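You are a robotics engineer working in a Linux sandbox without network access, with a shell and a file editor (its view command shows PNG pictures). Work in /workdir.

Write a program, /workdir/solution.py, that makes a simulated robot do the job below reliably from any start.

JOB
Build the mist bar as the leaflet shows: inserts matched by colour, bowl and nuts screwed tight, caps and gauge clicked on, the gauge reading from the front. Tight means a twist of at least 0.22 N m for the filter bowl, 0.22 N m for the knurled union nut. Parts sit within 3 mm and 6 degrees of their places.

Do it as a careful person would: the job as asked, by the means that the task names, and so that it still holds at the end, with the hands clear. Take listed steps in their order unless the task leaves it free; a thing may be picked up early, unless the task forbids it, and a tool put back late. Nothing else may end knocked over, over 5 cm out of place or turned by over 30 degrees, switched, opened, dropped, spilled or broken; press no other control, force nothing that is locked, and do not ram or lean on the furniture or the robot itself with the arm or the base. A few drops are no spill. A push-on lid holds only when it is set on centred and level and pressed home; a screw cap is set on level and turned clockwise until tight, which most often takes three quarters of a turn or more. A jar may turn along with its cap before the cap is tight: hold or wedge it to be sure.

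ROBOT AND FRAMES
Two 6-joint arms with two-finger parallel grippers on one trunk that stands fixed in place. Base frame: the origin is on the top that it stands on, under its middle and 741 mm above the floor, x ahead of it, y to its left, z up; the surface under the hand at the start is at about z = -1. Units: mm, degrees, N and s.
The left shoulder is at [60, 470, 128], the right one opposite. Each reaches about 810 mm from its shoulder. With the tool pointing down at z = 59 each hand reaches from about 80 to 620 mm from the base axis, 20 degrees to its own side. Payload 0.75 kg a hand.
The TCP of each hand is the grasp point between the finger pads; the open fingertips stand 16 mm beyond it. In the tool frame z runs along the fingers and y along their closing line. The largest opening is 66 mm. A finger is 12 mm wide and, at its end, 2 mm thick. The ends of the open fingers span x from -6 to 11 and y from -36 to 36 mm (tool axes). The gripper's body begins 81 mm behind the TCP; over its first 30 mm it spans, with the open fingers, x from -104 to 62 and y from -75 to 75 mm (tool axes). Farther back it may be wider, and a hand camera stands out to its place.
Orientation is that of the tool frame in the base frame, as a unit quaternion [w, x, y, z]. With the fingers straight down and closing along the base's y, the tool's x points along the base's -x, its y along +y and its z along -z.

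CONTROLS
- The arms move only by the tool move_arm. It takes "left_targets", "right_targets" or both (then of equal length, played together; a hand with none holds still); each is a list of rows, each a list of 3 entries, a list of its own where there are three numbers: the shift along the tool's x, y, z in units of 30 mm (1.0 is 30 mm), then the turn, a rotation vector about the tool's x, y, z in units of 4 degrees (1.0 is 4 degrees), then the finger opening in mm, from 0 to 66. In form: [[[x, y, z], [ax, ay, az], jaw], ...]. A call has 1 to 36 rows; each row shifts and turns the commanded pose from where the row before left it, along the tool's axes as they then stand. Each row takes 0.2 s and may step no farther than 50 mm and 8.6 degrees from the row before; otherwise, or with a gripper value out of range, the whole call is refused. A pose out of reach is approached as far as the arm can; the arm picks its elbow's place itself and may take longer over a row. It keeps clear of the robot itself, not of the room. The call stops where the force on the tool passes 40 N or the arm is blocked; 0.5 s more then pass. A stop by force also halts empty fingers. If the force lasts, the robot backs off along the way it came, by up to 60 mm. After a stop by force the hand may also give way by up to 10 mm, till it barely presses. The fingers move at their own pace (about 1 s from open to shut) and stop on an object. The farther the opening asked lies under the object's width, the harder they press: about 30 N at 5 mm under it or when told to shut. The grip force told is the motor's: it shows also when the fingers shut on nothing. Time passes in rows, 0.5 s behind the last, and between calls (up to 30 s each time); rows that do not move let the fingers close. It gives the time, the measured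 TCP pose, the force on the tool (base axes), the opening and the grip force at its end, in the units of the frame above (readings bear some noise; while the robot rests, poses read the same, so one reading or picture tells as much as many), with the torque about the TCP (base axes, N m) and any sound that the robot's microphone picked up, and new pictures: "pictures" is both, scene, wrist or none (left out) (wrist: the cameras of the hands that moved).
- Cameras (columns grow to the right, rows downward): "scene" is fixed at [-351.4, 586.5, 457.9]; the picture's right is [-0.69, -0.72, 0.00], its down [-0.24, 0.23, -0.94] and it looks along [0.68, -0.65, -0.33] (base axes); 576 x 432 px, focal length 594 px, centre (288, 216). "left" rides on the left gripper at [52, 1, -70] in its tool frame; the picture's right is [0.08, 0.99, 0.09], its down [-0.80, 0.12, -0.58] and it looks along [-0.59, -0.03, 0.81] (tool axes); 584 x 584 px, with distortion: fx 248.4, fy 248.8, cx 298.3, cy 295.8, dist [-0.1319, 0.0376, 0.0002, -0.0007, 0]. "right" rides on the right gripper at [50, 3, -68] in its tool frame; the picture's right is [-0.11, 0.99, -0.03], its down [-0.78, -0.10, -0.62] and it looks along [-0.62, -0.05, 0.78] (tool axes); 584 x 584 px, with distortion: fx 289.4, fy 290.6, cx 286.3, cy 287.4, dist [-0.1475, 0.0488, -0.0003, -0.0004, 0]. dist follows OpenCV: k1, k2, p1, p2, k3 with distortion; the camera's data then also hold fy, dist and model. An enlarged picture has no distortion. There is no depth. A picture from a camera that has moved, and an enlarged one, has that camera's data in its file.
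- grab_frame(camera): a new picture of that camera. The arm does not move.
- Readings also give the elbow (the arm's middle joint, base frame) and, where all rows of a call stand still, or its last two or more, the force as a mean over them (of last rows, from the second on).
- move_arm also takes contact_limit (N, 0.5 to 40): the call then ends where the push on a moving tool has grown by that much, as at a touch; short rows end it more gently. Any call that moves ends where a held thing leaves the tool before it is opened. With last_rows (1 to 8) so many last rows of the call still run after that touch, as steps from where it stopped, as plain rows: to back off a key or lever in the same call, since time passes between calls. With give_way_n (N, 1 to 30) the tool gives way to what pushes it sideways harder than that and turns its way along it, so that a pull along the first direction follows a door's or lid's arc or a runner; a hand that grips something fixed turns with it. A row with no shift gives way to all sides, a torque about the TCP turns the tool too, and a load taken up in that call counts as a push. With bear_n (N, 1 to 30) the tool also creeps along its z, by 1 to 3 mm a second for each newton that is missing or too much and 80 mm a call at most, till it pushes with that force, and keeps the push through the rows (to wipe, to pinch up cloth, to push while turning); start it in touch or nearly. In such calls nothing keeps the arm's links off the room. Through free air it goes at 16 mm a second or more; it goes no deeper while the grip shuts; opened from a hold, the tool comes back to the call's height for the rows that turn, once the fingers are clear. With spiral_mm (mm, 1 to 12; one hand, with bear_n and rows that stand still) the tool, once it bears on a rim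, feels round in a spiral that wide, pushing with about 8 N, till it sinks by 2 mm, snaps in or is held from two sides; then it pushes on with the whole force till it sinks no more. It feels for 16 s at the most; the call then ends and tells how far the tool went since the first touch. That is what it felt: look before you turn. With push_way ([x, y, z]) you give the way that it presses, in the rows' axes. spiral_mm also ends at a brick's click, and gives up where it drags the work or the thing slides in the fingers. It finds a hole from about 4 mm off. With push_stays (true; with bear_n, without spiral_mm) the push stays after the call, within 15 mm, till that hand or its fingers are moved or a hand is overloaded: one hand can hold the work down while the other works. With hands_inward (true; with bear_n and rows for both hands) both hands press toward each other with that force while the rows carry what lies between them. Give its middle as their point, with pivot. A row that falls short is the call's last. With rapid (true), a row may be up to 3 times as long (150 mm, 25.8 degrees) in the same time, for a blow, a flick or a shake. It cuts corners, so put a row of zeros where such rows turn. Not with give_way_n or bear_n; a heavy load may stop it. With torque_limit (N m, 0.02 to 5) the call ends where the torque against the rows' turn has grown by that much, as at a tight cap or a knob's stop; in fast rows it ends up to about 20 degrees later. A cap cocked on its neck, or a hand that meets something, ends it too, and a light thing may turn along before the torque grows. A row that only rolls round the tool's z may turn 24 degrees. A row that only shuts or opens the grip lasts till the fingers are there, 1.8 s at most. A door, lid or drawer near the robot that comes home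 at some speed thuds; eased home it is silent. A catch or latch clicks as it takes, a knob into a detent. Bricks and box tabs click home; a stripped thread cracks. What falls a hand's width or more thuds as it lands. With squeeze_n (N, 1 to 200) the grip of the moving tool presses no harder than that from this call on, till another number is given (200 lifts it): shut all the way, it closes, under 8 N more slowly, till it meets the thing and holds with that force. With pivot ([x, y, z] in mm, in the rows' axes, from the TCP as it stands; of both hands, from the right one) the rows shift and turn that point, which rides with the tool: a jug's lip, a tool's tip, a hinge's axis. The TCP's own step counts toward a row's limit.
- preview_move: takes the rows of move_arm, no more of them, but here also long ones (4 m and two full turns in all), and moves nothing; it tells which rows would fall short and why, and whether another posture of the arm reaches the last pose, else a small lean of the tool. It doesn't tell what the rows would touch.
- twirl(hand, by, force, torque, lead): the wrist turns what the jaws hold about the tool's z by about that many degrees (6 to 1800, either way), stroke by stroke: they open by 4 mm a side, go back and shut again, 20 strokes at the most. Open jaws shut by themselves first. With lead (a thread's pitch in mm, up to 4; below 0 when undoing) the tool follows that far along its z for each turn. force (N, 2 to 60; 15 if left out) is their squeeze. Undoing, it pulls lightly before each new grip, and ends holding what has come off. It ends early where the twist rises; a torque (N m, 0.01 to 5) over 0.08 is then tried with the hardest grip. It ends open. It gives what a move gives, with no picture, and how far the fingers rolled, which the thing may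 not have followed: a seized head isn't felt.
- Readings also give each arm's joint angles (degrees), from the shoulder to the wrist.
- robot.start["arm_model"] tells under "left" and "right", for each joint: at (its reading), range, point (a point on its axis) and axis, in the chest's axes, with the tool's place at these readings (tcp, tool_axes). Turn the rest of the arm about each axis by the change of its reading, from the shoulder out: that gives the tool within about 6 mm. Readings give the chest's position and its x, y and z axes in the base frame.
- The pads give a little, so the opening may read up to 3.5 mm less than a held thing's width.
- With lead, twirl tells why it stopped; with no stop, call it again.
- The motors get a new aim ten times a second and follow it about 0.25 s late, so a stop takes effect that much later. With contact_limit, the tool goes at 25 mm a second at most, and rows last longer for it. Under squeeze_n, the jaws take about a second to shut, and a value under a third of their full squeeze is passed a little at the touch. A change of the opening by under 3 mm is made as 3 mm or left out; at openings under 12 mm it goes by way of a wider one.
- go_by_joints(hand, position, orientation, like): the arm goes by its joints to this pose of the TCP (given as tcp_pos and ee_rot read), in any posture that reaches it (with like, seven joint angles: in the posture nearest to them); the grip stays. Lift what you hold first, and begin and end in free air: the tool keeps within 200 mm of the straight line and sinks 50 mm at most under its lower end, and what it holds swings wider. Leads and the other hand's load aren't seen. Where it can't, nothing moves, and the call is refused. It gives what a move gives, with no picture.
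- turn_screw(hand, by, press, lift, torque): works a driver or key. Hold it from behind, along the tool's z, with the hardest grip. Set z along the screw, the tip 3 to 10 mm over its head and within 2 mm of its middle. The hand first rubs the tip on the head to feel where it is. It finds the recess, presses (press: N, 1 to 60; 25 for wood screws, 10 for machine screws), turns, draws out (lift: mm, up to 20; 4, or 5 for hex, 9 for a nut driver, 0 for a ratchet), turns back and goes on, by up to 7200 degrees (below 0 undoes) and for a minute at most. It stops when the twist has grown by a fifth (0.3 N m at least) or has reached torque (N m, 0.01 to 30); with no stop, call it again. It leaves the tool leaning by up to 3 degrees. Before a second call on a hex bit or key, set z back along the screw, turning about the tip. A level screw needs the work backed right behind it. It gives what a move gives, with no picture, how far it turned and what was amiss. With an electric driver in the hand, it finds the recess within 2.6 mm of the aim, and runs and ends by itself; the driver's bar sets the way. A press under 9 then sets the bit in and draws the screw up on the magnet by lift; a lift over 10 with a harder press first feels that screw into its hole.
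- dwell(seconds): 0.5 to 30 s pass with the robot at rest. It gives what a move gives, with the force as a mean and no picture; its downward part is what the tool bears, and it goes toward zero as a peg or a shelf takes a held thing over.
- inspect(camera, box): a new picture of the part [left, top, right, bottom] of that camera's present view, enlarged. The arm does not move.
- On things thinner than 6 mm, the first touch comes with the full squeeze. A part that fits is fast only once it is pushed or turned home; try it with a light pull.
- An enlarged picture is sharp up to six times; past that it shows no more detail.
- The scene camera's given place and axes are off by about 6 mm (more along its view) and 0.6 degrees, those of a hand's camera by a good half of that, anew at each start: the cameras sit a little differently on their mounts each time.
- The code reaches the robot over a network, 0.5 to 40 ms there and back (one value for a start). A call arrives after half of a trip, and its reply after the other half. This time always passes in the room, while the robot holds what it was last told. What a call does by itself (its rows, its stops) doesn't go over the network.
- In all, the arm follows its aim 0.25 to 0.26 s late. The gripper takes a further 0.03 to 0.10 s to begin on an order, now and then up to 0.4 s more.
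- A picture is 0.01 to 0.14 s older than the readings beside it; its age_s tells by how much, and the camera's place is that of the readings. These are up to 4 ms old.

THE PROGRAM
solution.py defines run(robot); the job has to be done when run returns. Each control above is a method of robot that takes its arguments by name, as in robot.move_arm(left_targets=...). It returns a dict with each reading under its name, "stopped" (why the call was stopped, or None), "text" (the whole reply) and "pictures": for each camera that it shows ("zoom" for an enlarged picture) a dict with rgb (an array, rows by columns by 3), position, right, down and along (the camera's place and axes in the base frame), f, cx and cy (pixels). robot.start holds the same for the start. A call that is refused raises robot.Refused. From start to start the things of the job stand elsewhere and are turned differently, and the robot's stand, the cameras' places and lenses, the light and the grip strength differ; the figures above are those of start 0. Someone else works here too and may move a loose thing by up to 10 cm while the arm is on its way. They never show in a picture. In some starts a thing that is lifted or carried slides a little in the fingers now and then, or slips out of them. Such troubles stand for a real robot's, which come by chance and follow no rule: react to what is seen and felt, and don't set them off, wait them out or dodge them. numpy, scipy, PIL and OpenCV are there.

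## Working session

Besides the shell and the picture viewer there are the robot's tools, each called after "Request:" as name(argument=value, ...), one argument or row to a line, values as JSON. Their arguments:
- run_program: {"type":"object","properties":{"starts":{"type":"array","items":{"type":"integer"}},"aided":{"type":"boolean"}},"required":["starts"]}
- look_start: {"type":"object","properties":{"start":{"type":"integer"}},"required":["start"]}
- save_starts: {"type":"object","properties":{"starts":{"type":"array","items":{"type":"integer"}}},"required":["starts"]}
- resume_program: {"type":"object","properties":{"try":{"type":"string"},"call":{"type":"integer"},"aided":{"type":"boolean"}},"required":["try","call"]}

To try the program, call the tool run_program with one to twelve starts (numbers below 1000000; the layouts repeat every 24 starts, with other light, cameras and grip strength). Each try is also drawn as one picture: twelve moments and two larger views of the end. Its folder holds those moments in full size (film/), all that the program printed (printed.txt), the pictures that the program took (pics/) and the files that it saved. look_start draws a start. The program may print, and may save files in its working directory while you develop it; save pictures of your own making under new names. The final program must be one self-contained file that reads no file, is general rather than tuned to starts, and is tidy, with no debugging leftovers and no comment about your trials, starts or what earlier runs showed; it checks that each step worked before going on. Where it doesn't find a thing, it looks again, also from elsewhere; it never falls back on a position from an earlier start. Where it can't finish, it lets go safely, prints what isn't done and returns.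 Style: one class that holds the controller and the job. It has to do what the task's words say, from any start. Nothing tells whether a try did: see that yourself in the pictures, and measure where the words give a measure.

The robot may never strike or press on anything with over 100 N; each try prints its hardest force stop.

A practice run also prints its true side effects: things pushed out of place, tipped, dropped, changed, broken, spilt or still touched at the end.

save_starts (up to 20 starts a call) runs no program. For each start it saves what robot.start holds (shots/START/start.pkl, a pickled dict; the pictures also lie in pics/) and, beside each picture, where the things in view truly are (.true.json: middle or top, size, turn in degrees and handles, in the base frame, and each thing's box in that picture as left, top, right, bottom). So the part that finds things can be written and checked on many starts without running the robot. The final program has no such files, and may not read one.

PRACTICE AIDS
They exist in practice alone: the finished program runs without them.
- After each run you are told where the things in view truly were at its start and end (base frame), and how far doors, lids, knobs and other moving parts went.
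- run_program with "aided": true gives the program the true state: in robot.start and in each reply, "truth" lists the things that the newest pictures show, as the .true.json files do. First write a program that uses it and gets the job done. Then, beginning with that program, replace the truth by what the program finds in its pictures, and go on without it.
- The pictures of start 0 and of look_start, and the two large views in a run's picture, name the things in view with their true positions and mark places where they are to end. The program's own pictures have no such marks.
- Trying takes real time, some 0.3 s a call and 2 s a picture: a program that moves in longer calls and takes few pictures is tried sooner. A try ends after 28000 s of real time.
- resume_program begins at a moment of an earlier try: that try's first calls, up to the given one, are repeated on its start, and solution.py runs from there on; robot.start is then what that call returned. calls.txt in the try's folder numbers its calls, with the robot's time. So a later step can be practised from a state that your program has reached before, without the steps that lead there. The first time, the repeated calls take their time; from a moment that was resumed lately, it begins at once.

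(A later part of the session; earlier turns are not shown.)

View /workdir/viz/a.png

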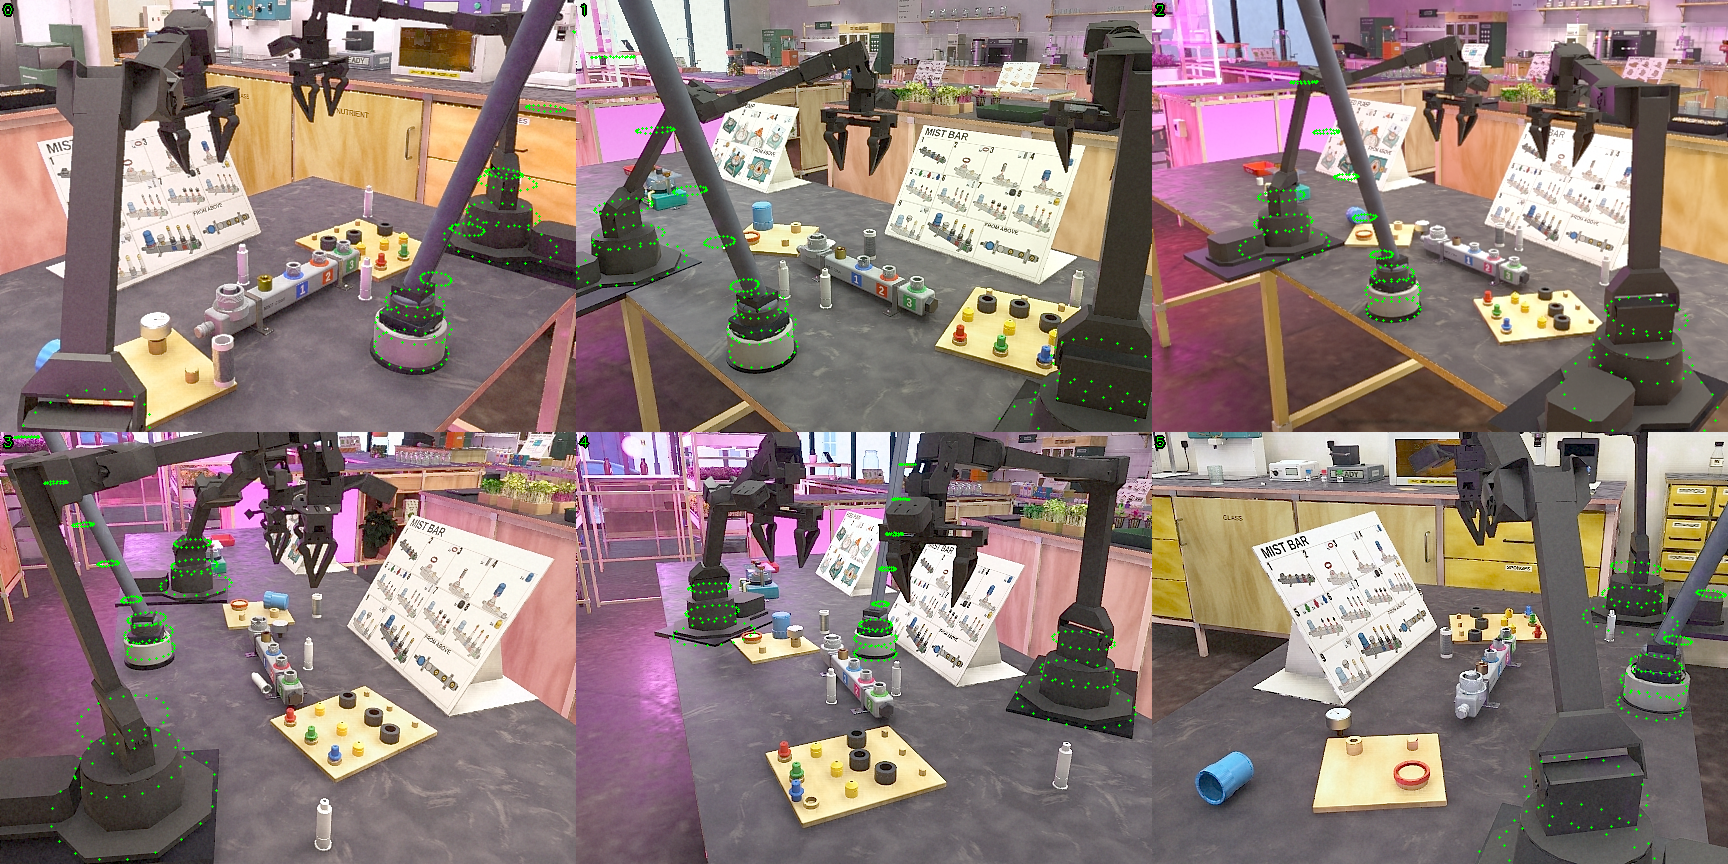

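```bash
cd /workdir && ls && wc -l src/*
```

```text
__pycache__
build.sh
dev.py
exp
mist.py
pics
runs
shots
solution.py
src
start0
state
tools
viz
   46 src/00_head.py
   19 src/05_shapes.py
   16 src/07_bench.py
  111 src/10_math.py
   59 src/20_shape.py
  196 src/30_motion.py
  124 src/40_calib.py
  133 src/50_outline.py
  162 src/60_search.py
  866 total
```

```bash
cd /workdir && cat src/00_head.py src/05_shapes.py src/07_bench.py src/10_math.py src/20_shape.py
```

```text
"""Builds the mist bar of the leaflet with two soft arms and their hand cameras.

The arms first calibrate themselves from overlapping pictures of the bench. Every part is a
body of revolution: it is spotted by colour, located by fitting its outline to the pictures,
measured again between the fingers, fitted, and checked in place before the next one is taken.
Lengths are in mm and angles in radians unless a name says otherwise.
"""
from functools import lru_cache
from itertools import combinations, permutations, product
from types import SimpleNamespace as Record

import cv2
import numpy as np
from scipy.linalg import block_diag
from scipy.sparse import coo_matrix
from scipy.sparse.csgraph import connected_components
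from scipy.spatial.transform import Rotation

cv2.setNumThreads(1)

DEG = np.pi / 180
UP = np.array([0.0, 0.0, 1.0])
HANDS = ("left", "right")

# The arms: link lengths, the bend built into the upper arm, and half of each joint's friction band.
UPPER_ARM, FOREARM, WRIST_TO_TCP, ELBOW_CRANK = 305.85, 300.0, 199.7, 11.227 * DEG
JOINTS = [0, 1, 3, 4, 5, 6]
JOINT_LOW = np.array([-170, -95, 24, -120, 14, -170]) * DEG
JOINT_HIGH = np.array([170, 67, 170, 120, 123, 170]) * DEG
FRICTION_BAND = np.array([0.25, 1.1, 0.4, 0.3, 0.35, 0.35]) * DEG
STIFFNESS = np.array([250, 250, 320, 100, 100, 100]) * 1000.0
DRAG = np.array([0.08, 0.8, 0.22, 0.08, 0.12, 0.12]) * DEG
# Expected size of the calibration terms: joint offsets, sag, camera shift and camera turn.
CALIBRATION_SPREAD = np.r_[np.array([1, 1, 1, 2, 2, 2, .3, .3, .6, .6]) * DEG, [3.5] * 3, [0.3 * DEG] * 3]

# Views from above everything on the bench: bearing (toward the other arm), radius, and in degrees
# the hand's roll, its lean outward and its lean sideways.
TRAVEL_HEIGHT = 300.0
SURVEY = [(-20, 330, 0, 0, 0), (5, 250, 120, 0, 0), (15, 470, -25, 18, 0), (30, 380, -110, 0, 15),
          (40, 300, 20, -10, -15), (48, 520, 0, 22, 0), (60, 440, 100, 5, 0), (70, 400, -50, 0, -12),
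          (78, 470, 10, 12, 10), (95, 250, 40, 0, 0), (125, 260, -20, 8, 0)]

# A finger in sections along the tool's z: its back and front (x), and its inner and outer face beyond the opening.
FINGER = [(16, -0.5, 9, 0, 1.5), (0, -7, 13, 1.3, 8), (-20, -15, 17, 3, 17), (-37, -22, 21, 4.5, 24),
          (-55, -27, 30, 6, 27)]
SCAN = 24

# Profiles (radius, height) at nominal size. The bar's necks count their height from the bench.
SHAPES = {
    "seal": [(20.8, 0), (24.4, 0.6), (24.4, 7.3), (20.8, 8), (19.5, 6.7), (19.5, 1.5)],
    "screen": [(12.4, 0.8), (12.4, 8.1), (12.4, 52), (12.4, 59.2), (11.3, 60), (9.3, 58.6), (9.3, 1.4)],
    "bowl": [(20.7, 0), (24, 0), (24, 20), (22.4, 20.3), (22.4, 57), (19.3, 60), (0, 60), (0, 54), (19.5, 54),
             (19.5, 1.5)],
    "insert": [(0, 0), (6.9, 1), (6.9, 12), (10.1, 12), (10.1, 13.9), (5.9, 13.9), (5.9, 26.8), (4.6, 28), (1.7, 28),
               (0, 28)],
    "riser": [(6.3, 0), (10.2, 1.1), (10.2, 3.1), (8.4, 3.9), (8.4, 58.5), (5, 60), (4.95, 68.8), (3.9, 70), (2.2, 70),
              (0, 70), (0, 18), (6.3, 18)],
    "nut": [(11.5, 1), (15.2, 0), (15.3, 20), (8.9, 20), (8.9, 14.6), (11.5, 14)],
    "cap": [(5.3, 0), (9, 0), (9, 15.9), (4, 20.9), (2.2, 20.9), (0, 20.9), (0, 10.6), (5.3, 10.6)],
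    "gauge": [(0, 0), (4.9, 1), (4.9, 12), (8, 12), (8, 20), (20, 20), (20, 36.5), (18, 38), (2, 38), (0, 38)],
    "filter": [(0, 35), (25, 35), (25, 47.9), (19, 49), (18.8, 68.4), (15.3, 69), (14.2, 67.7), (14.2, 50), (9, 50),
               (9, 72.8), (7, 75), (0, 75)],
    "socket": [(5.3, 45), (10.9, 44.7), (10.9, 62.3), (10.3, 63), (6.8, 63), (5.3, 61.3)],
    "port": [(7.2, 45), (15.9, 45), (15.9, 46.5), (10.9, 47), (11, 62.7), (8.2, 63), (7.2, 61.9)],
}

# The tilts in degrees at which a part can rest, the height at which it shows best when it stands, and its tones.
RESTS = {"seal": (0,), "screen": (0, 90), "bowl": (0, 88, 180), "insert": (0, 74, 108), "riser": (0, 92),
         "nut": (0, 90, 180), "cap": (0, 90), "gauge": (0, 52, 90, 180)}
TELLTALE = {"seal": 7, "screen": 58, "bowl": 40, "insert": 15, "riser": 52, "nut": 17, "cap": 15, "gauge": 37}
TONES = {"seal": ["red"], "screen": ["white"], "bowl": ["blue"], "insert": ["blue", "red", "green"],
         "riser": ["white"] * 3, "nut": ["dark"] * 3, "cap": ["yellow"] * 3, "gauge": ["white"]}

# The bar, with x from the filter toward the outlets and its front toward -y: its necks, and boxes that hold it.
NECKS = [("filter", 0), ("socket", 67.5), ("port", 129.5), ("port", 191), ("port", 252.5)]
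BAR_BOXES = [((-27, -18, 0), (277, 18, 45)), ((-60, -11, 12), (292, 11, 36)), ((28, -39, 0), (46, 39, 6)),
             ((213, -39, 0), (231, 39, 6)), ((28, -21, 0), (46, 21, 48)), ((213, -21, 0), (231, 21, 48))]
BOARD_SIZES, BOARD_TOP, HOLDER_TOP = [(220, 190), (170, 170)], 10.0, 19.0

# The plan of the bench on which pictures are compared: the size of a cell, its corner and its cells along x and y.
CELL, PLAN_CORNER, PLAN_SIZE = 2.5, np.array([-350.0, -750.0]), (480, 600)


def unit(v):
    v = np.asarray(v, float)
    return v / (np.linalg.norm(v, axis=-1, keepdims=True) + 1e-12)


def turn(vector):
    """Rotation matrix of a rotation vector."""
    return cv2.Rodrigues(np.asarray(vector, float))[0]


def turn_of(matrix):
    """Rotation vector of a rotation matrix."""
    return Rotation.from_matrix(matrix[:3, :3]).as_rotvec()


def about_z(angle):
    c, s = np.cos(angle), np.sin(angle)
    return np.array([[c, -s, 0], [s, c, 0], [0, 0, 1]])


def about_y(angle):
    c, s = np.cos(angle), np.sin(angle)
    return np.array([[c, 0, s], [0, 1, 0], [-s, 0, c]])


def frame(rotation=np.eye(3), origin=(0, 0, 0)):
    pose = np.eye(4)
    pose[:3, :3], pose[:3, 3] = rotation, origin
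    return pose


def inverse(pose):
    return frame(pose[:3, :3].T, -pose[:3, :3].T @ pose[:3, 3])


def carried(pose, points):
    """Points given in a frame, expressed in that frame's parent."""
    return np.asarray(points, float) @ pose[:3, :3].T + pose[:3, 3]


def shifted(pose, shift):
    return frame(pose[:3, :3], pose[:3, 3] + shift)


def angle_between(a, b):
    return np.arccos(np.clip(np.dot(unit(a), unit(b)), -1, 1))


def wrapped(angle):
    return (angle + np.pi) % (2 * np.pi) - np.pi


def arm_chain(shoulder, q):
    """Tool pose, and a point on and the direction of each joint's axis."""
    waist = about_z(q[0])
    elbow = shoulder + waist @ about_y(q[1] + ELBOW_CRANK)[:, 2] * UPPER_ARM
    forearm = waist @ about_y(q[1] + q[2]) @ about_z(q[3])
    wrist = elbow + forearm[:, 2] * FOREARM
    tool = forearm @ about_y(q[4]) @ about_z(q[5])
    points = np.array([shoulder, shoulder, elbow, wrist, wrist, wrist])
    axes = np.array([UP, waist[:, 1], waist[:, 1], forearm[:, 2], forearm[:, 1], tool[:, 2]])
    return frame(tool, wrist + tool[:, 2] * WRIST_TO_TCP), points, axes


def arm_jacobian(shoulder, q, point):
    _, points, axes = arm_chain(shoulder, q)
    return np.vstack([np.cross(axes, point - points).T, axes.T])


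def arm_joints(shoulder, pose):
    """Elbow-up joint angles for a tool pose; a pose out of reach gives a straight elbow."""
    x, y, z = pose[:3, 3] - pose[:3, 2] * WRIST_TO_TCP - shoulder
    cosine = (x * x + y * y + z * z - UPPER_ARM ** 2 - FOREARM ** 2) / (2 * UPPER_ARM * FOREARM)
    bend = np.arccos(min(1.0, max(-1.0, cosine)))
    upper = np.arctan2(np.hypot(x, y), z) - np.arctan2(FOREARM * np.sin(bend), UPPER_ARM + FOREARM * np.cos(bend))
    waist = np.arctan2(y, x)
    wrist = (about_z(waist) @ about_y(upper + bend)).T @ pose[:3, :3]
    return np.array([waist, upper - ELBOW_CRANK, bend + ELBOW_CRANK, np.arctan2(wrist[1, 2], wrist[0, 2]),
                     np.arccos(min(1.0, max(-1.0, wrist[2, 2]))), np.arctan2(wrist[2, 1], -wrist[2, 0])])


def project(view, points):
    """Pixel places of points in a view."""
    local = (np.asarray(points, float) - view.pose[:3, 3]) @ view.pose[:3, :3]
    return local[..., :2] / np.maximum(local[..., 2:], 1.0) * view.focal + view.centre


def rays(view, pixels):
    """Unit directions of the rays through pixels."""
    flat = (np.asarray(pixels, float) - view.centre) / view.focal
    return unit(np.concatenate([flat, np.ones_like(flat[..., :1])], -1)) @ view.pose[:3, :3].T


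def on_level(view, pixels, height):
    """Where the rays through pixels meet a level plane."""
    ray = rays(view, pixels)
    return view.pose[:3, 3] + ray * (height - view.pose[2, 3]) / np.minimum(ray[..., 2:], -0.02)


def crossing(origins, directions):
    """The point nearest to several rays."""
    across = np.eye(3) - directions[:, :, None] * directions[:, None, :]
    return np.linalg.solve(across.sum(0) + 1e-9 * np.eye(3), np.einsum("nij,nj->i", across, origins))


def freedoms(shift, twist=(0, 0, 0), growth=0.0, axes=np.eye(3)):
    """Rows for a fit, from the expected shifts along and turns about some axes."""
    sizes = np.r_[shift, twist, growth]
    return np.diag(sizes)[sizes > 0] @ block_diag(axes[:3, :3].T, axes[:3, :3].T, 1)


@lru_cache(None)
def distance_map(kind):
    """Signed distance from a shape's surface, by height (from -20) and radius, eight cells to the mm."""
    solid = np.zeros((960, 400), np.uint8)
    cv2.fillPoly(solid, [((np.array(SHAPES[kind]) + (0, 20)) * 8).round().astype(np.int32)], 1)
    return (cv2.distanceTransform(1 - solid, cv2.DIST_L2, 5) - cv2.distanceTransform(solid, cv2.DIST_L2, 5)) / 8


def circle(radius, height, angles):
    return np.stack(np.broadcast_arrays(radius * np.cos(angles), radius * np.sin(angles), height), -1)


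def box_corners(low, high):
    return np.array(list(product(*zip(low, high))), float)


def tone_of(tone, rgb):
    """How well, from 0 to 1, each pixel of a plan shows a tone. White, yellow and dark count against the surroundings."""
    red, green, blue = cv2.split(rgb.astype(np.float32))

    def standing_out(values, size):
        return cv2.morphologyEx(cv2.blur(values, (2, 2)), cv2.MORPH_TOPHAT, np.ones((size, size), np.uint8))

    measure, low, high = {
        "red": (lambda: (red - green - 0.6 * np.abs(green - blue)) / (red + 40), 0.13, 0.3),
        "green": (lambda: (green - np.maximum(red, blue)) / (green + 40), 0.06, 0.22),
        "blue": (lambda: (np.minimum(blue, 2 * green) - red) / (blue + 40), 0.17, 0.36),
        "pale": (lambda: red, 125, 170),
        "white": (lambda: standing_out(np.log(np.minimum(blue, 1.2 * red) + 20), 21), 0.25, 0.65),
        "yellow": (lambda: standing_out(np.minimum(red, green) - blue - np.maximum(0, red - green), 13), 10, 50),
        "dark": (lambda: standing_out(-np.log(np.maximum(np.maximum(red, green), blue) + 20), 21), 0.1, 0.8),
    }[tone]
    return np.clip((measure() - low) / (high - low), 0, 1)


def stencil(kind, scale, tilt, yaw):
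    """A filter that answers to a part's shape on the plan: its inside less the band around it."""
    radii, heights = np.array(SHAPES[kind]).T * scale
    x, y = np.meshgrid(*[np.arange(-22, 23) * CELL] * 2)
    if abs(np.cos(tilt)) > 0.5:
        outside = np.hypot(x, y) - radii.max()
        if radii.min() > 0:
            outside = np.maximum(outside, radii.min() - 1 - np.hypot(x, y))
        inside = outside < 0
    else:
        along, across = x * np.cos(yaw) + y * np.sin(yaw), y * np.cos(yaw) - x * np.sin(yaw)
        outside = np.maximum(np.abs(along) - heights.max() / 2, np.abs(across) - 0.9 * radii.max())
        inside = (outside < 0) & (np.abs(along) >= (21 * scale if kind == "screen" else 0))
    band = (outside > 2) & (outside < 10)
    return (inside / inside.sum() - 0.8 * band / band.sum()).astype(np.float32)


def peaks(values, count, least):
    """Rows and columns of the highest local peaks."""
    rows, columns = np.nonzero((values >= cv2.dilate(values, np.ones((13, 13)))) & (values > least))
    order = np.argsort(-values[rows, columns])[:count]
    return list(zip(rows[order], columns[order]))
```

```bash
cd /workdir && cat src/30_motion.py src/40_calib.py
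```

```text
class MistBarBuilder:
    """The controller of the two arms and the job that it does."""

    def __init__(self, robot):
        self.robot = robot
        self.reading = robot.start
        self.arms = {hand: self.describe_arm(hand) for hand in HANDS}
        self.survey_views = []
        self.matches = {}
        self.landmarks = np.zeros((0, 3))
        self.table = 0.0
        self.scale = 1.0
        self.dice = np.random.default_rng(0).standard_normal((2000, 7))

    # ------------------------------------------------------------------ arms

    def describe_arm(self, hand):
        start = self.robot.start
        model, picture = start["arm_model"][hand], start["pictures"][hand]
        mirror = np.sign(model["axis"][0][2])
        shoulder = np.round(np.add(model["point"][1], start["chest position"]))
        arm = Record(name=hand, shoulder=shoulder, side=np.sign(shoulder[1]), lens=picture, jaw=66.0, load=None,
                     signs=np.array([mirror, 1, 1, mirror, 1, mirror]), terms=np.zeros(len(CALIBRATION_SPREAD)))
        arm.aim = self.joints(arm)
        arm.mount = inverse(arm_chain(shoulder, arm.aim)[0]) @ self.picture_pose(picture)
        return arm

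    def other(self, arm):
        return self.arms["left" if arm.name == "right" else "right"]

    def joints(self, arm):
        """The motors' angles, made finer than they are read with the help of the read tool pose."""
        q = np.array(self.reading[arm.name + "_joint angles"])[JOINTS] * DEG * arm.signs
        rotation = Rotation.from_quat(np.roll(self.reading[arm.name + "_ee_rot"], -1)).as_matrix()
        pose = arm_chain(arm.shoulder, q)[0]
        error = np.r_[self.reading[arm.name + "_tcp_pos"] - pose[:3, 3], turn_of(rotation @ pose[:3, :3].T)]
        weight = np.array([1 / 70] * 3 + [1] * 3)
        jacobian = arm_jacobian(arm.shoulder, q, pose[:3, 3]) * weight[:, None]
        return q + np.linalg.solve(jacobian.T @ jacobian + np.eye(6), jacobian.T @ (error * weight))

    @staticmethod
    def joint_error(arm, q):
        """How far the links stand from the motors' angles: fixed offsets and sag under their weight."""
        pose, points, axes = arm_chain(arm.shoulder, q)
        reach = pose[:3, 3] - 110 * pose[:3, 2] - points[1:5]
        lever = (axes[1:5, 0] * reach[:, 1] - axes[1:5, 1] * reach[:, 0]) / 300
        return arm.terms[:6] + np.r_[0, arm.terms[6:10] * lever, 0]

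    def tool_at(self, arm, q):
        """The true tool pose at these motor angles."""
        return arm_chain(arm.shoulder, q + self.joint_error(arm, q))[0]

    def tool(self, arm):
        return self.tool_at(arm, self.joints(arm))

    def camera_at(self, arm, q):
        return self.tool_at(arm, q) @ arm.mount @ frame(turn(arm.terms[13:]), arm.terms[10:13])

    def motors_for(self, arm, pose):
        """Motor angles that truly bring the tool to a pose."""
        q = arm_joints(arm.shoulder, pose)
        return q - self.joint_error(arm, q - arm.terms[:6])

    @staticmethod
    def in_range(q, margin=0.0):
        return bool(np.all(q > JOINT_LOW + margin) and np.all(q < JOINT_HIGH - margin))

    def opening(self, arm):
        return self.reading[arm.name + "_opening"]

    def call(self, control, **arguments):
        reply = getattr(self.robot, control)(**arguments)
        if "clock" in reply:
            self.reading = reply
        return reply

    def play(self, arm, aims, **options):
        """Send motor angles as rows. Returns why the move was stopped, or None."""
        for first in range(0, len(aims), 36):
            rows, last = [], arm_chain(arm.shoulder, arm.aim)[0]
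            for q in aims[first:first + 36]:
                pose = arm_chain(arm.shoulder, q)[0]
                step, last, arm.aim = inverse(last) @ pose, pose, q
                rows.append([(step[:3, 3] / 30).round(6).tolist(), (turn_of(step) / (4 * DEG)).round(6).tolist(),
                             float(arm.jaw)])
            reply = self.call("move_arm", **{arm.name + "_targets": rows}, **options)
            if reply["stopped"]:
                self.forget_aim(arm)
                return reply["stopped"]
        return None

    def forget_aim(self, arm):
        """After a move that the robot ended or steered itself, its aim is about where it stands."""
        arm.aim = self.joints(arm)

    def correct_aim(self, arm):
        """In free air each joint rests within its friction band of the aim, which keeps the aim's estimate true."""
        q = self.joints(arm)
        arm.aim = np.clip(arm.aim, q - FRICTION_BAND, q + FRICTION_BAND)

    def paced(self, arm, corners, speed):
        """Motor angles, one set a row, along a path in joint space, eased in and out."""
        corners = np.array(corners)
        cost = [0.0]
        for a, b in zip(corners[:-1], corners[1:]):
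            middle = (a + b) / 2
            rate = arm_jacobian(arm.shoulder, middle, arm_chain(arm.shoulder, middle)[0][:3, 3]) @ (b - a)
            cost.append(cost[-1] + max(np.linalg.norm(rate[:3]) / speed, np.linalg.norm(rate[3:]) / (7 * DEG),
                                       np.abs(b - a).max() / (10 * DEG), 1e-6))
        steps = np.r_[0.4, np.ones(max(0, int(np.ceil(cost[-1] - 1.3)))), 0.6, 0.3] if cost[-1] > 0.4 else np.ones(1)
        marks = np.cumsum(steps) / steps.sum() * cost[-1]
        return list(np.array([np.interp(marks, cost, column) for column in corners.T]).T)

    def swing(self, arm, goals, speed=40.0):
        """Move along straight lines in joint space through these motor angles."""
        corners = [arm.aim]
        for goal in goals:
            count = int(np.abs(goal - corners[-1]).max() / (3 * DEG)) + 2
            corners += list(np.linspace(corners[-1], goal, count)[1:])
        stopped = self.play(arm, self.paced(arm, corners, speed) + [goals[-1]])
        self.correct_aim(arm)
        return stopped

    def follow(self, arm, path, **options):
        """Move through motor angles, each joint's aim leading by as much as its friction holds it back."""
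        last = self.joints(arm)
        lead, aims = arm.aim - last, []
        for q in path:
            lead = np.clip(lead + DRAG * (q - last) / (0.08 * DEG), np.minimum(lead, -DRAG), np.maximum(lead, DRAG))
            aims.append(q + lead)
            last = q
        return self.play(arm, aims, **options)

    def line(self, arm, start, goal, step):
        """Motor angles along a straight line of the tool, with shorter steps at its end."""
        shift, twist = goal[:3, 3] - start[:3, 3], turn_of(goal[:3, :3] @ start[:3, :3].T)
        count = int(max(np.linalg.norm(shift) / step, np.linalg.norm(twist) / (5 * DEG)))
        marks = np.cumsum(np.r_[np.ones(count), 0.7, 0.4, 0.2])
        return [self.motors_for(arm, frame(turn(twist * part) @ start[:3, :3], start[:3, 3] + shift * part))
                for part in marks / marks[-1]]

    def glide(self, arm, goal, step=15.0, **options):
        return self.follow(arm, self.line(arm, self.tool(arm), goal, step), **options)

    def settle(self, arm, goal, point=(0, 0, 0), across=0.6, along=1.5, tries=10):
        """Nudge the joints till a point that rides with the tool is where the goal pose has it."""
        tolerance = np.array([across, across, along] + [1.2 * DEG] * 3)
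        for _ in range(tries):
            self.correct_aim(arm)
            q, pose = self.joints(arm), self.tool(arm)
            error = np.r_[carried(goal, point) - carried(pose, point), turn_of(goal[:3, :3] @ pose[:3, :3].T)] / tolerance
            if max(np.hypot(*error[:2]), *np.abs(error[2:])) < 1:
                return True
            slope = arm_jacobian(arm.shoulder, q, carried(pose, point)) / tolerance[:, None] * DEG
            self.follow(arm, [q + np.linalg.solve(slope.T @ slope + 0.2 * np.eye(6), slope.T @ error) * DEG])
        return False

    def set_jaw(self, arm, opening, **options):
        arm.jaw = float(np.clip(opening, 0, 66))
        return self.play(arm, [arm.aim] * 3, **options)

    @staticmethod
    def outlook(arm, bearing, radius, roll, lean, sway, height=TRAVEL_HEIGHT):
        """A tool pose over the bench, given as in SURVEY."""
        heading = about_z(-arm.side * bearing * DEG)
        rotation = heading @ about_y(np.pi - lean * DEG) @ turn([sway * DEG, 0, 0]) @ about_z(-arm.side * roll * DEG)
        return frame(rotation, np.r_[arm.shoulder[:2], height] + heading[:, 0] * radius)

    # ------------------------------------------------------------------ pictures

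    @staticmethod
    def picture_pose(picture):
        axes = np.array([picture["right"], picture["down"], picture["along"]]).T
        return frame(Rotation.from_matrix(axes).as_matrix(), picture["position"])

    def snap(self, arm, points=None):
        """An enlarged picture of a hand's camera that holds these points, or of all ahead of the fingers."""
        lens = arm.lens
        size = np.array(lens["rgb"].shape[1::-1])
        low, high = np.array([-0.85, -1.3]), np.array([0.85, 0.4])
        if points is not None:
            flat = project(Record(pose=self.camera_at(arm, self.joints(arm)), focal=1.0, centre=0.0), points)
            low, high = np.clip(flat.min(0), -1.6, 1.6), np.clip(flat.max(0), -1.6, 1.6)
        corners = np.array(list(product(*zip(low, high))))
        square = (corners ** 2).sum(1, keepdims=True)
        pixels = corners * (1 + lens["dist"][0] * square + lens["dist"][1] * square ** 2) * lens["f"]
        pixels += [lens["cx"], lens["cy"]]
        first = np.clip(pixels.min(0), 0, size - 60)
        box = np.r_[first, np.clip(pixels.max(0), first + 60, size)]
        picture = self.call("inspect", camera=arm.name, box=[int(v) for v in box])["pictures"]["zoom"]
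        q = arm_joints(arm.shoulder, self.picture_pose(picture) @ inverse(arm.mount))
        return Record(arm=arm, q=q, pose=self.camera_at(arm, q), tool=self.tool_at(arm, q), jaw=self.opening(arm),
                      rgb=np.ascontiguousarray(picture["rgb"], np.uint8), focal=float(picture["f"]),
                      centre=np.array([picture["cx"], picture["cy"]]) - 0.5, held=[])

    # ------------------------------------------------------------------ calibration

    @staticmethod
    def find_features(view):
        grey = cv2.cvtColor(view.rgb, cv2.COLOR_RGB2GRAY)
        lit = cv2.erode((cv2.GaussianBlur(grey, (0, 0), 2) > 30).astype(np.uint8), np.ones((9, 9), np.uint8))
        keys, codes = cv2.SIFT_create(1200, contrastThreshold=0.012).detectAndCompute(grey, lit)
        view.spots = np.array([key.pt for key in keys]).reshape(-1, 2) - 0.25
        view.codes = np.sqrt(codes / codes.sum(1, keepdims=True)) if keys else np.zeros((0, 128), np.float32)

    @staticmethod
    def match_features(a, b):
        """Index pairs of features that look alike in two views and like no other."""
        if min(len(a.codes), len(b.codes)) < 10:
            return np.zeros((0, 2), int)
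        likeness = a.codes @ b.codes.T
        own, best = np.arange(len(likeness)), likeness.argmax(1)
        top = likeness[own, best]
        mutual = likeness.max(0)[best] <= top
        likeness[own, best] = 0
        return np.c_[own, best][mutual & (1 - top < 0.6 * (1 - likeness.max(1)))]

    def link_features(self, tolerance):
        """Chain the matches that agree with the views' poses. Returns points and their sightings."""
        views = self.survey_views
        first = np.cumsum([0] + [len(view.spots) for view in views])
        ray = np.vstack([rays(view, view.spots) for view in views])
        flat = np.vstack([(view.spots - view.centre) / view.focal for view in views])
        eye = np.array([view.pose[:3, 3] for view in views])
        links = []
        for (i, j), pairs in self.matches.items():
            pairs = pairs + first[[i, j]]
            normal = unit(np.cross(eye[j] - eye[i], ray[pairs[:, 0]]))
            pairs = pairs[np.abs((normal * ray[pairs[:, 1]]).sum(1)) < tolerance]
            pairs = pairs[np.linalg.norm(flat[pairs[:, 0]] - flat[pairs[:, 1]], axis=1) > 0.02]
            if tolerance > DEG:
                if len(pairs) < 12:
                    continue
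                good = cv2.findEssentialMat(flat[pairs[:, 0]], flat[pairs[:, 1]], np.eye(3), cv2.RANSAC,
                                            0.99, 0.004, 100)[1]
                pairs = pairs[good.ravel() > 0] if good is not None and good.sum() >= 12 else pairs[:0]
            links.append(pairs)
        links = np.vstack(links)
        label = connected_components(coo_matrix((np.ones(len(links)), links.T), (len(ray), len(ray))), False)[1]
        owner = np.repeat(np.arange(len(views)), np.diff(first))
        linked = np.unique(links)
        linked = linked[np.argsort(label[linked], kind="stable")]
        points, sightings = [], []
        for track in np.split(linked, np.flatnonzero(np.diff(label[linked])) + 1):
            if len(set(owner[track])) < len(track) or (ray[track] @ ray[track].T).min() > np.cos(9 * DEG):
                continue
            point = crossing(eye[owner[track]], ray[track])
            agree = (unit(point - eye[owner[track]]) * ray[track]).sum(1).min() > np.cos(1.5 * tolerance)
            if agree and np.linalg.norm(point) < 1500:
                sightings += [(owner[k], len(points), *flat[k]) for k in track]
                points.append(point)
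        return np.array(points), np.array(sightings)

    def set_terms(self, terms):
        """Take these calibration terms for both arms and give the survey's camera poses under them."""
        for arm, own in zip(self.arms.values(), terms.reshape(2, -1)):
            arm.terms = own.copy()
        for view in self.survey_views:
            view.pose, view.tool = self.camera_at(view.arm, view.q), self.tool_at(view.arm, view.q)
        return np.array([view.pose for view in self.survey_views])

    def adjust_bundle(self, points, sightings, blur):
        """Least squares over the calibration terms and the points; blur is the first tolerance in pixels."""
        seen_by, seen = sightings[:, :2].astype(int).T
        spread = np.tile(CALIBRATION_SPREAD, 2)
        terms = np.concatenate([arm.terms for arm in self.arms.values()])
        count, focal = len(self.survey_views), 330.0
        for step in range(14):
            if step % 5 == 0:
                back = np.linalg.inv(self.set_terms(terms))
                nudges = np.array([back @ self.set_terms(terms + nudge) for nudge in np.diag(spread) * 1e-4])
                effect = nudges[:, :, [0, 1, 2, 2, 0, 1], [3, 3, 3, 1, 2, 0]].reshape(len(terms), -1).T / spread * 1e4
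            poses = self.set_terms(terms)[seen_by]
            local = np.einsum("nji,nj->ni", poses[:, :3, :3], points[seen] - poses[:, :3, 3])
            depth = np.maximum(local[:, 2:], 20)
            miss = (local[:, :2] / depth - sightings[:, 2:]) * focal
            error = np.linalg.norm(miss, axis=1)
            tolerance = max(0.7, blur * 0.6 ** step)
            weight = 1 / np.hypot(tolerance, error) / np.hypot(1, error / (3 * tolerance))
            slope = np.concatenate([np.tile(np.eye(2), (len(local), 1, 1)), -(local[:, :2] / depth)[..., None]], 2)
            slope *= (focal * weight / depth[:, 0])[:, None, None]
            by_pose = np.concatenate([-slope, np.cross(slope, local[:, None])], 2)
            by_point = slope @ poses[:, :3, :3].transpose(0, 2, 1)
            miss *= weight[:, None]
            pose_block, pose_pull = np.zeros((count, 6, 6)), np.zeros((count, 6))
            point_block, point_pull = np.tile(1e-4 * np.eye(3), (len(points), 1, 1)), np.zeros((len(points), 3))
            np.add.at(pose_block, seen_by, by_pose.transpose(0, 2, 1) @ by_pose)
            np.add.at(pose_pull, seen_by, np.einsum("nij,ni->nj", by_pose, miss))
            np.add.at(point_block, seen, by_point.transpose(0, 2, 1) @ by_point)
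            np.add.at(point_pull, seen, np.einsum("nij,ni->nj", by_point, miss))
            mixed = np.zeros((len(points), 3, count, 6))
            mixed[seen, :, seen_by] = by_point.transpose(0, 2, 1) @ by_pose
            mixed = (mixed.reshape(-1, 6 * count) @ effect).reshape(len(points), 3, -1)
            ease = np.linalg.inv(point_block)
            eased = (ease @ mixed).reshape(-1, len(terms))
            normal = effect.T @ block_diag(*pose_block) @ effect - mixed.reshape(eased.shape).T @ eased
            pull = effect.T @ pose_pull.ravel() - eased.T @ point_pull.ravel()
            change = -np.linalg.solve(normal + np.diag(25 / spread ** 2), pull + 25 * terms / spread ** 2)
            terms = terms + change
            points = points - np.einsum("nij,nj->ni", ease, point_pull + mixed @ change)
        self.set_terms(terms)
        self.landmarks = points[np.bincount(seen, error < 1.2, len(points)) >= 3]
        return float(np.median(error))

    def calibrate(self):
        """Find the joints' offsets and the cameras' true mounts from the survey's pictures."""
        views = self.survey_views
        rough = not self.matches
        for view in views:
            if not hasattr(view, "codes"):
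                self.find_features(view)
        middles = [on_level(view, np.array(view.rgb.shape[1::-1]) / 2, self.table) for view in views]
        for i, j in combinations(range(len(views)), 2):
            if (i, j) not in self.matches and np.linalg.norm(middles[i] - middles[j]) < 480:
                self.matches[i, j] = self.match_features(views[i], views[j])
        if rough:
            self.adjust_bundle(*self.link_features(10 * DEG), 30.0)
        return self.adjust_bundle(*self.link_features(0.6 * DEG), 3.0)
```

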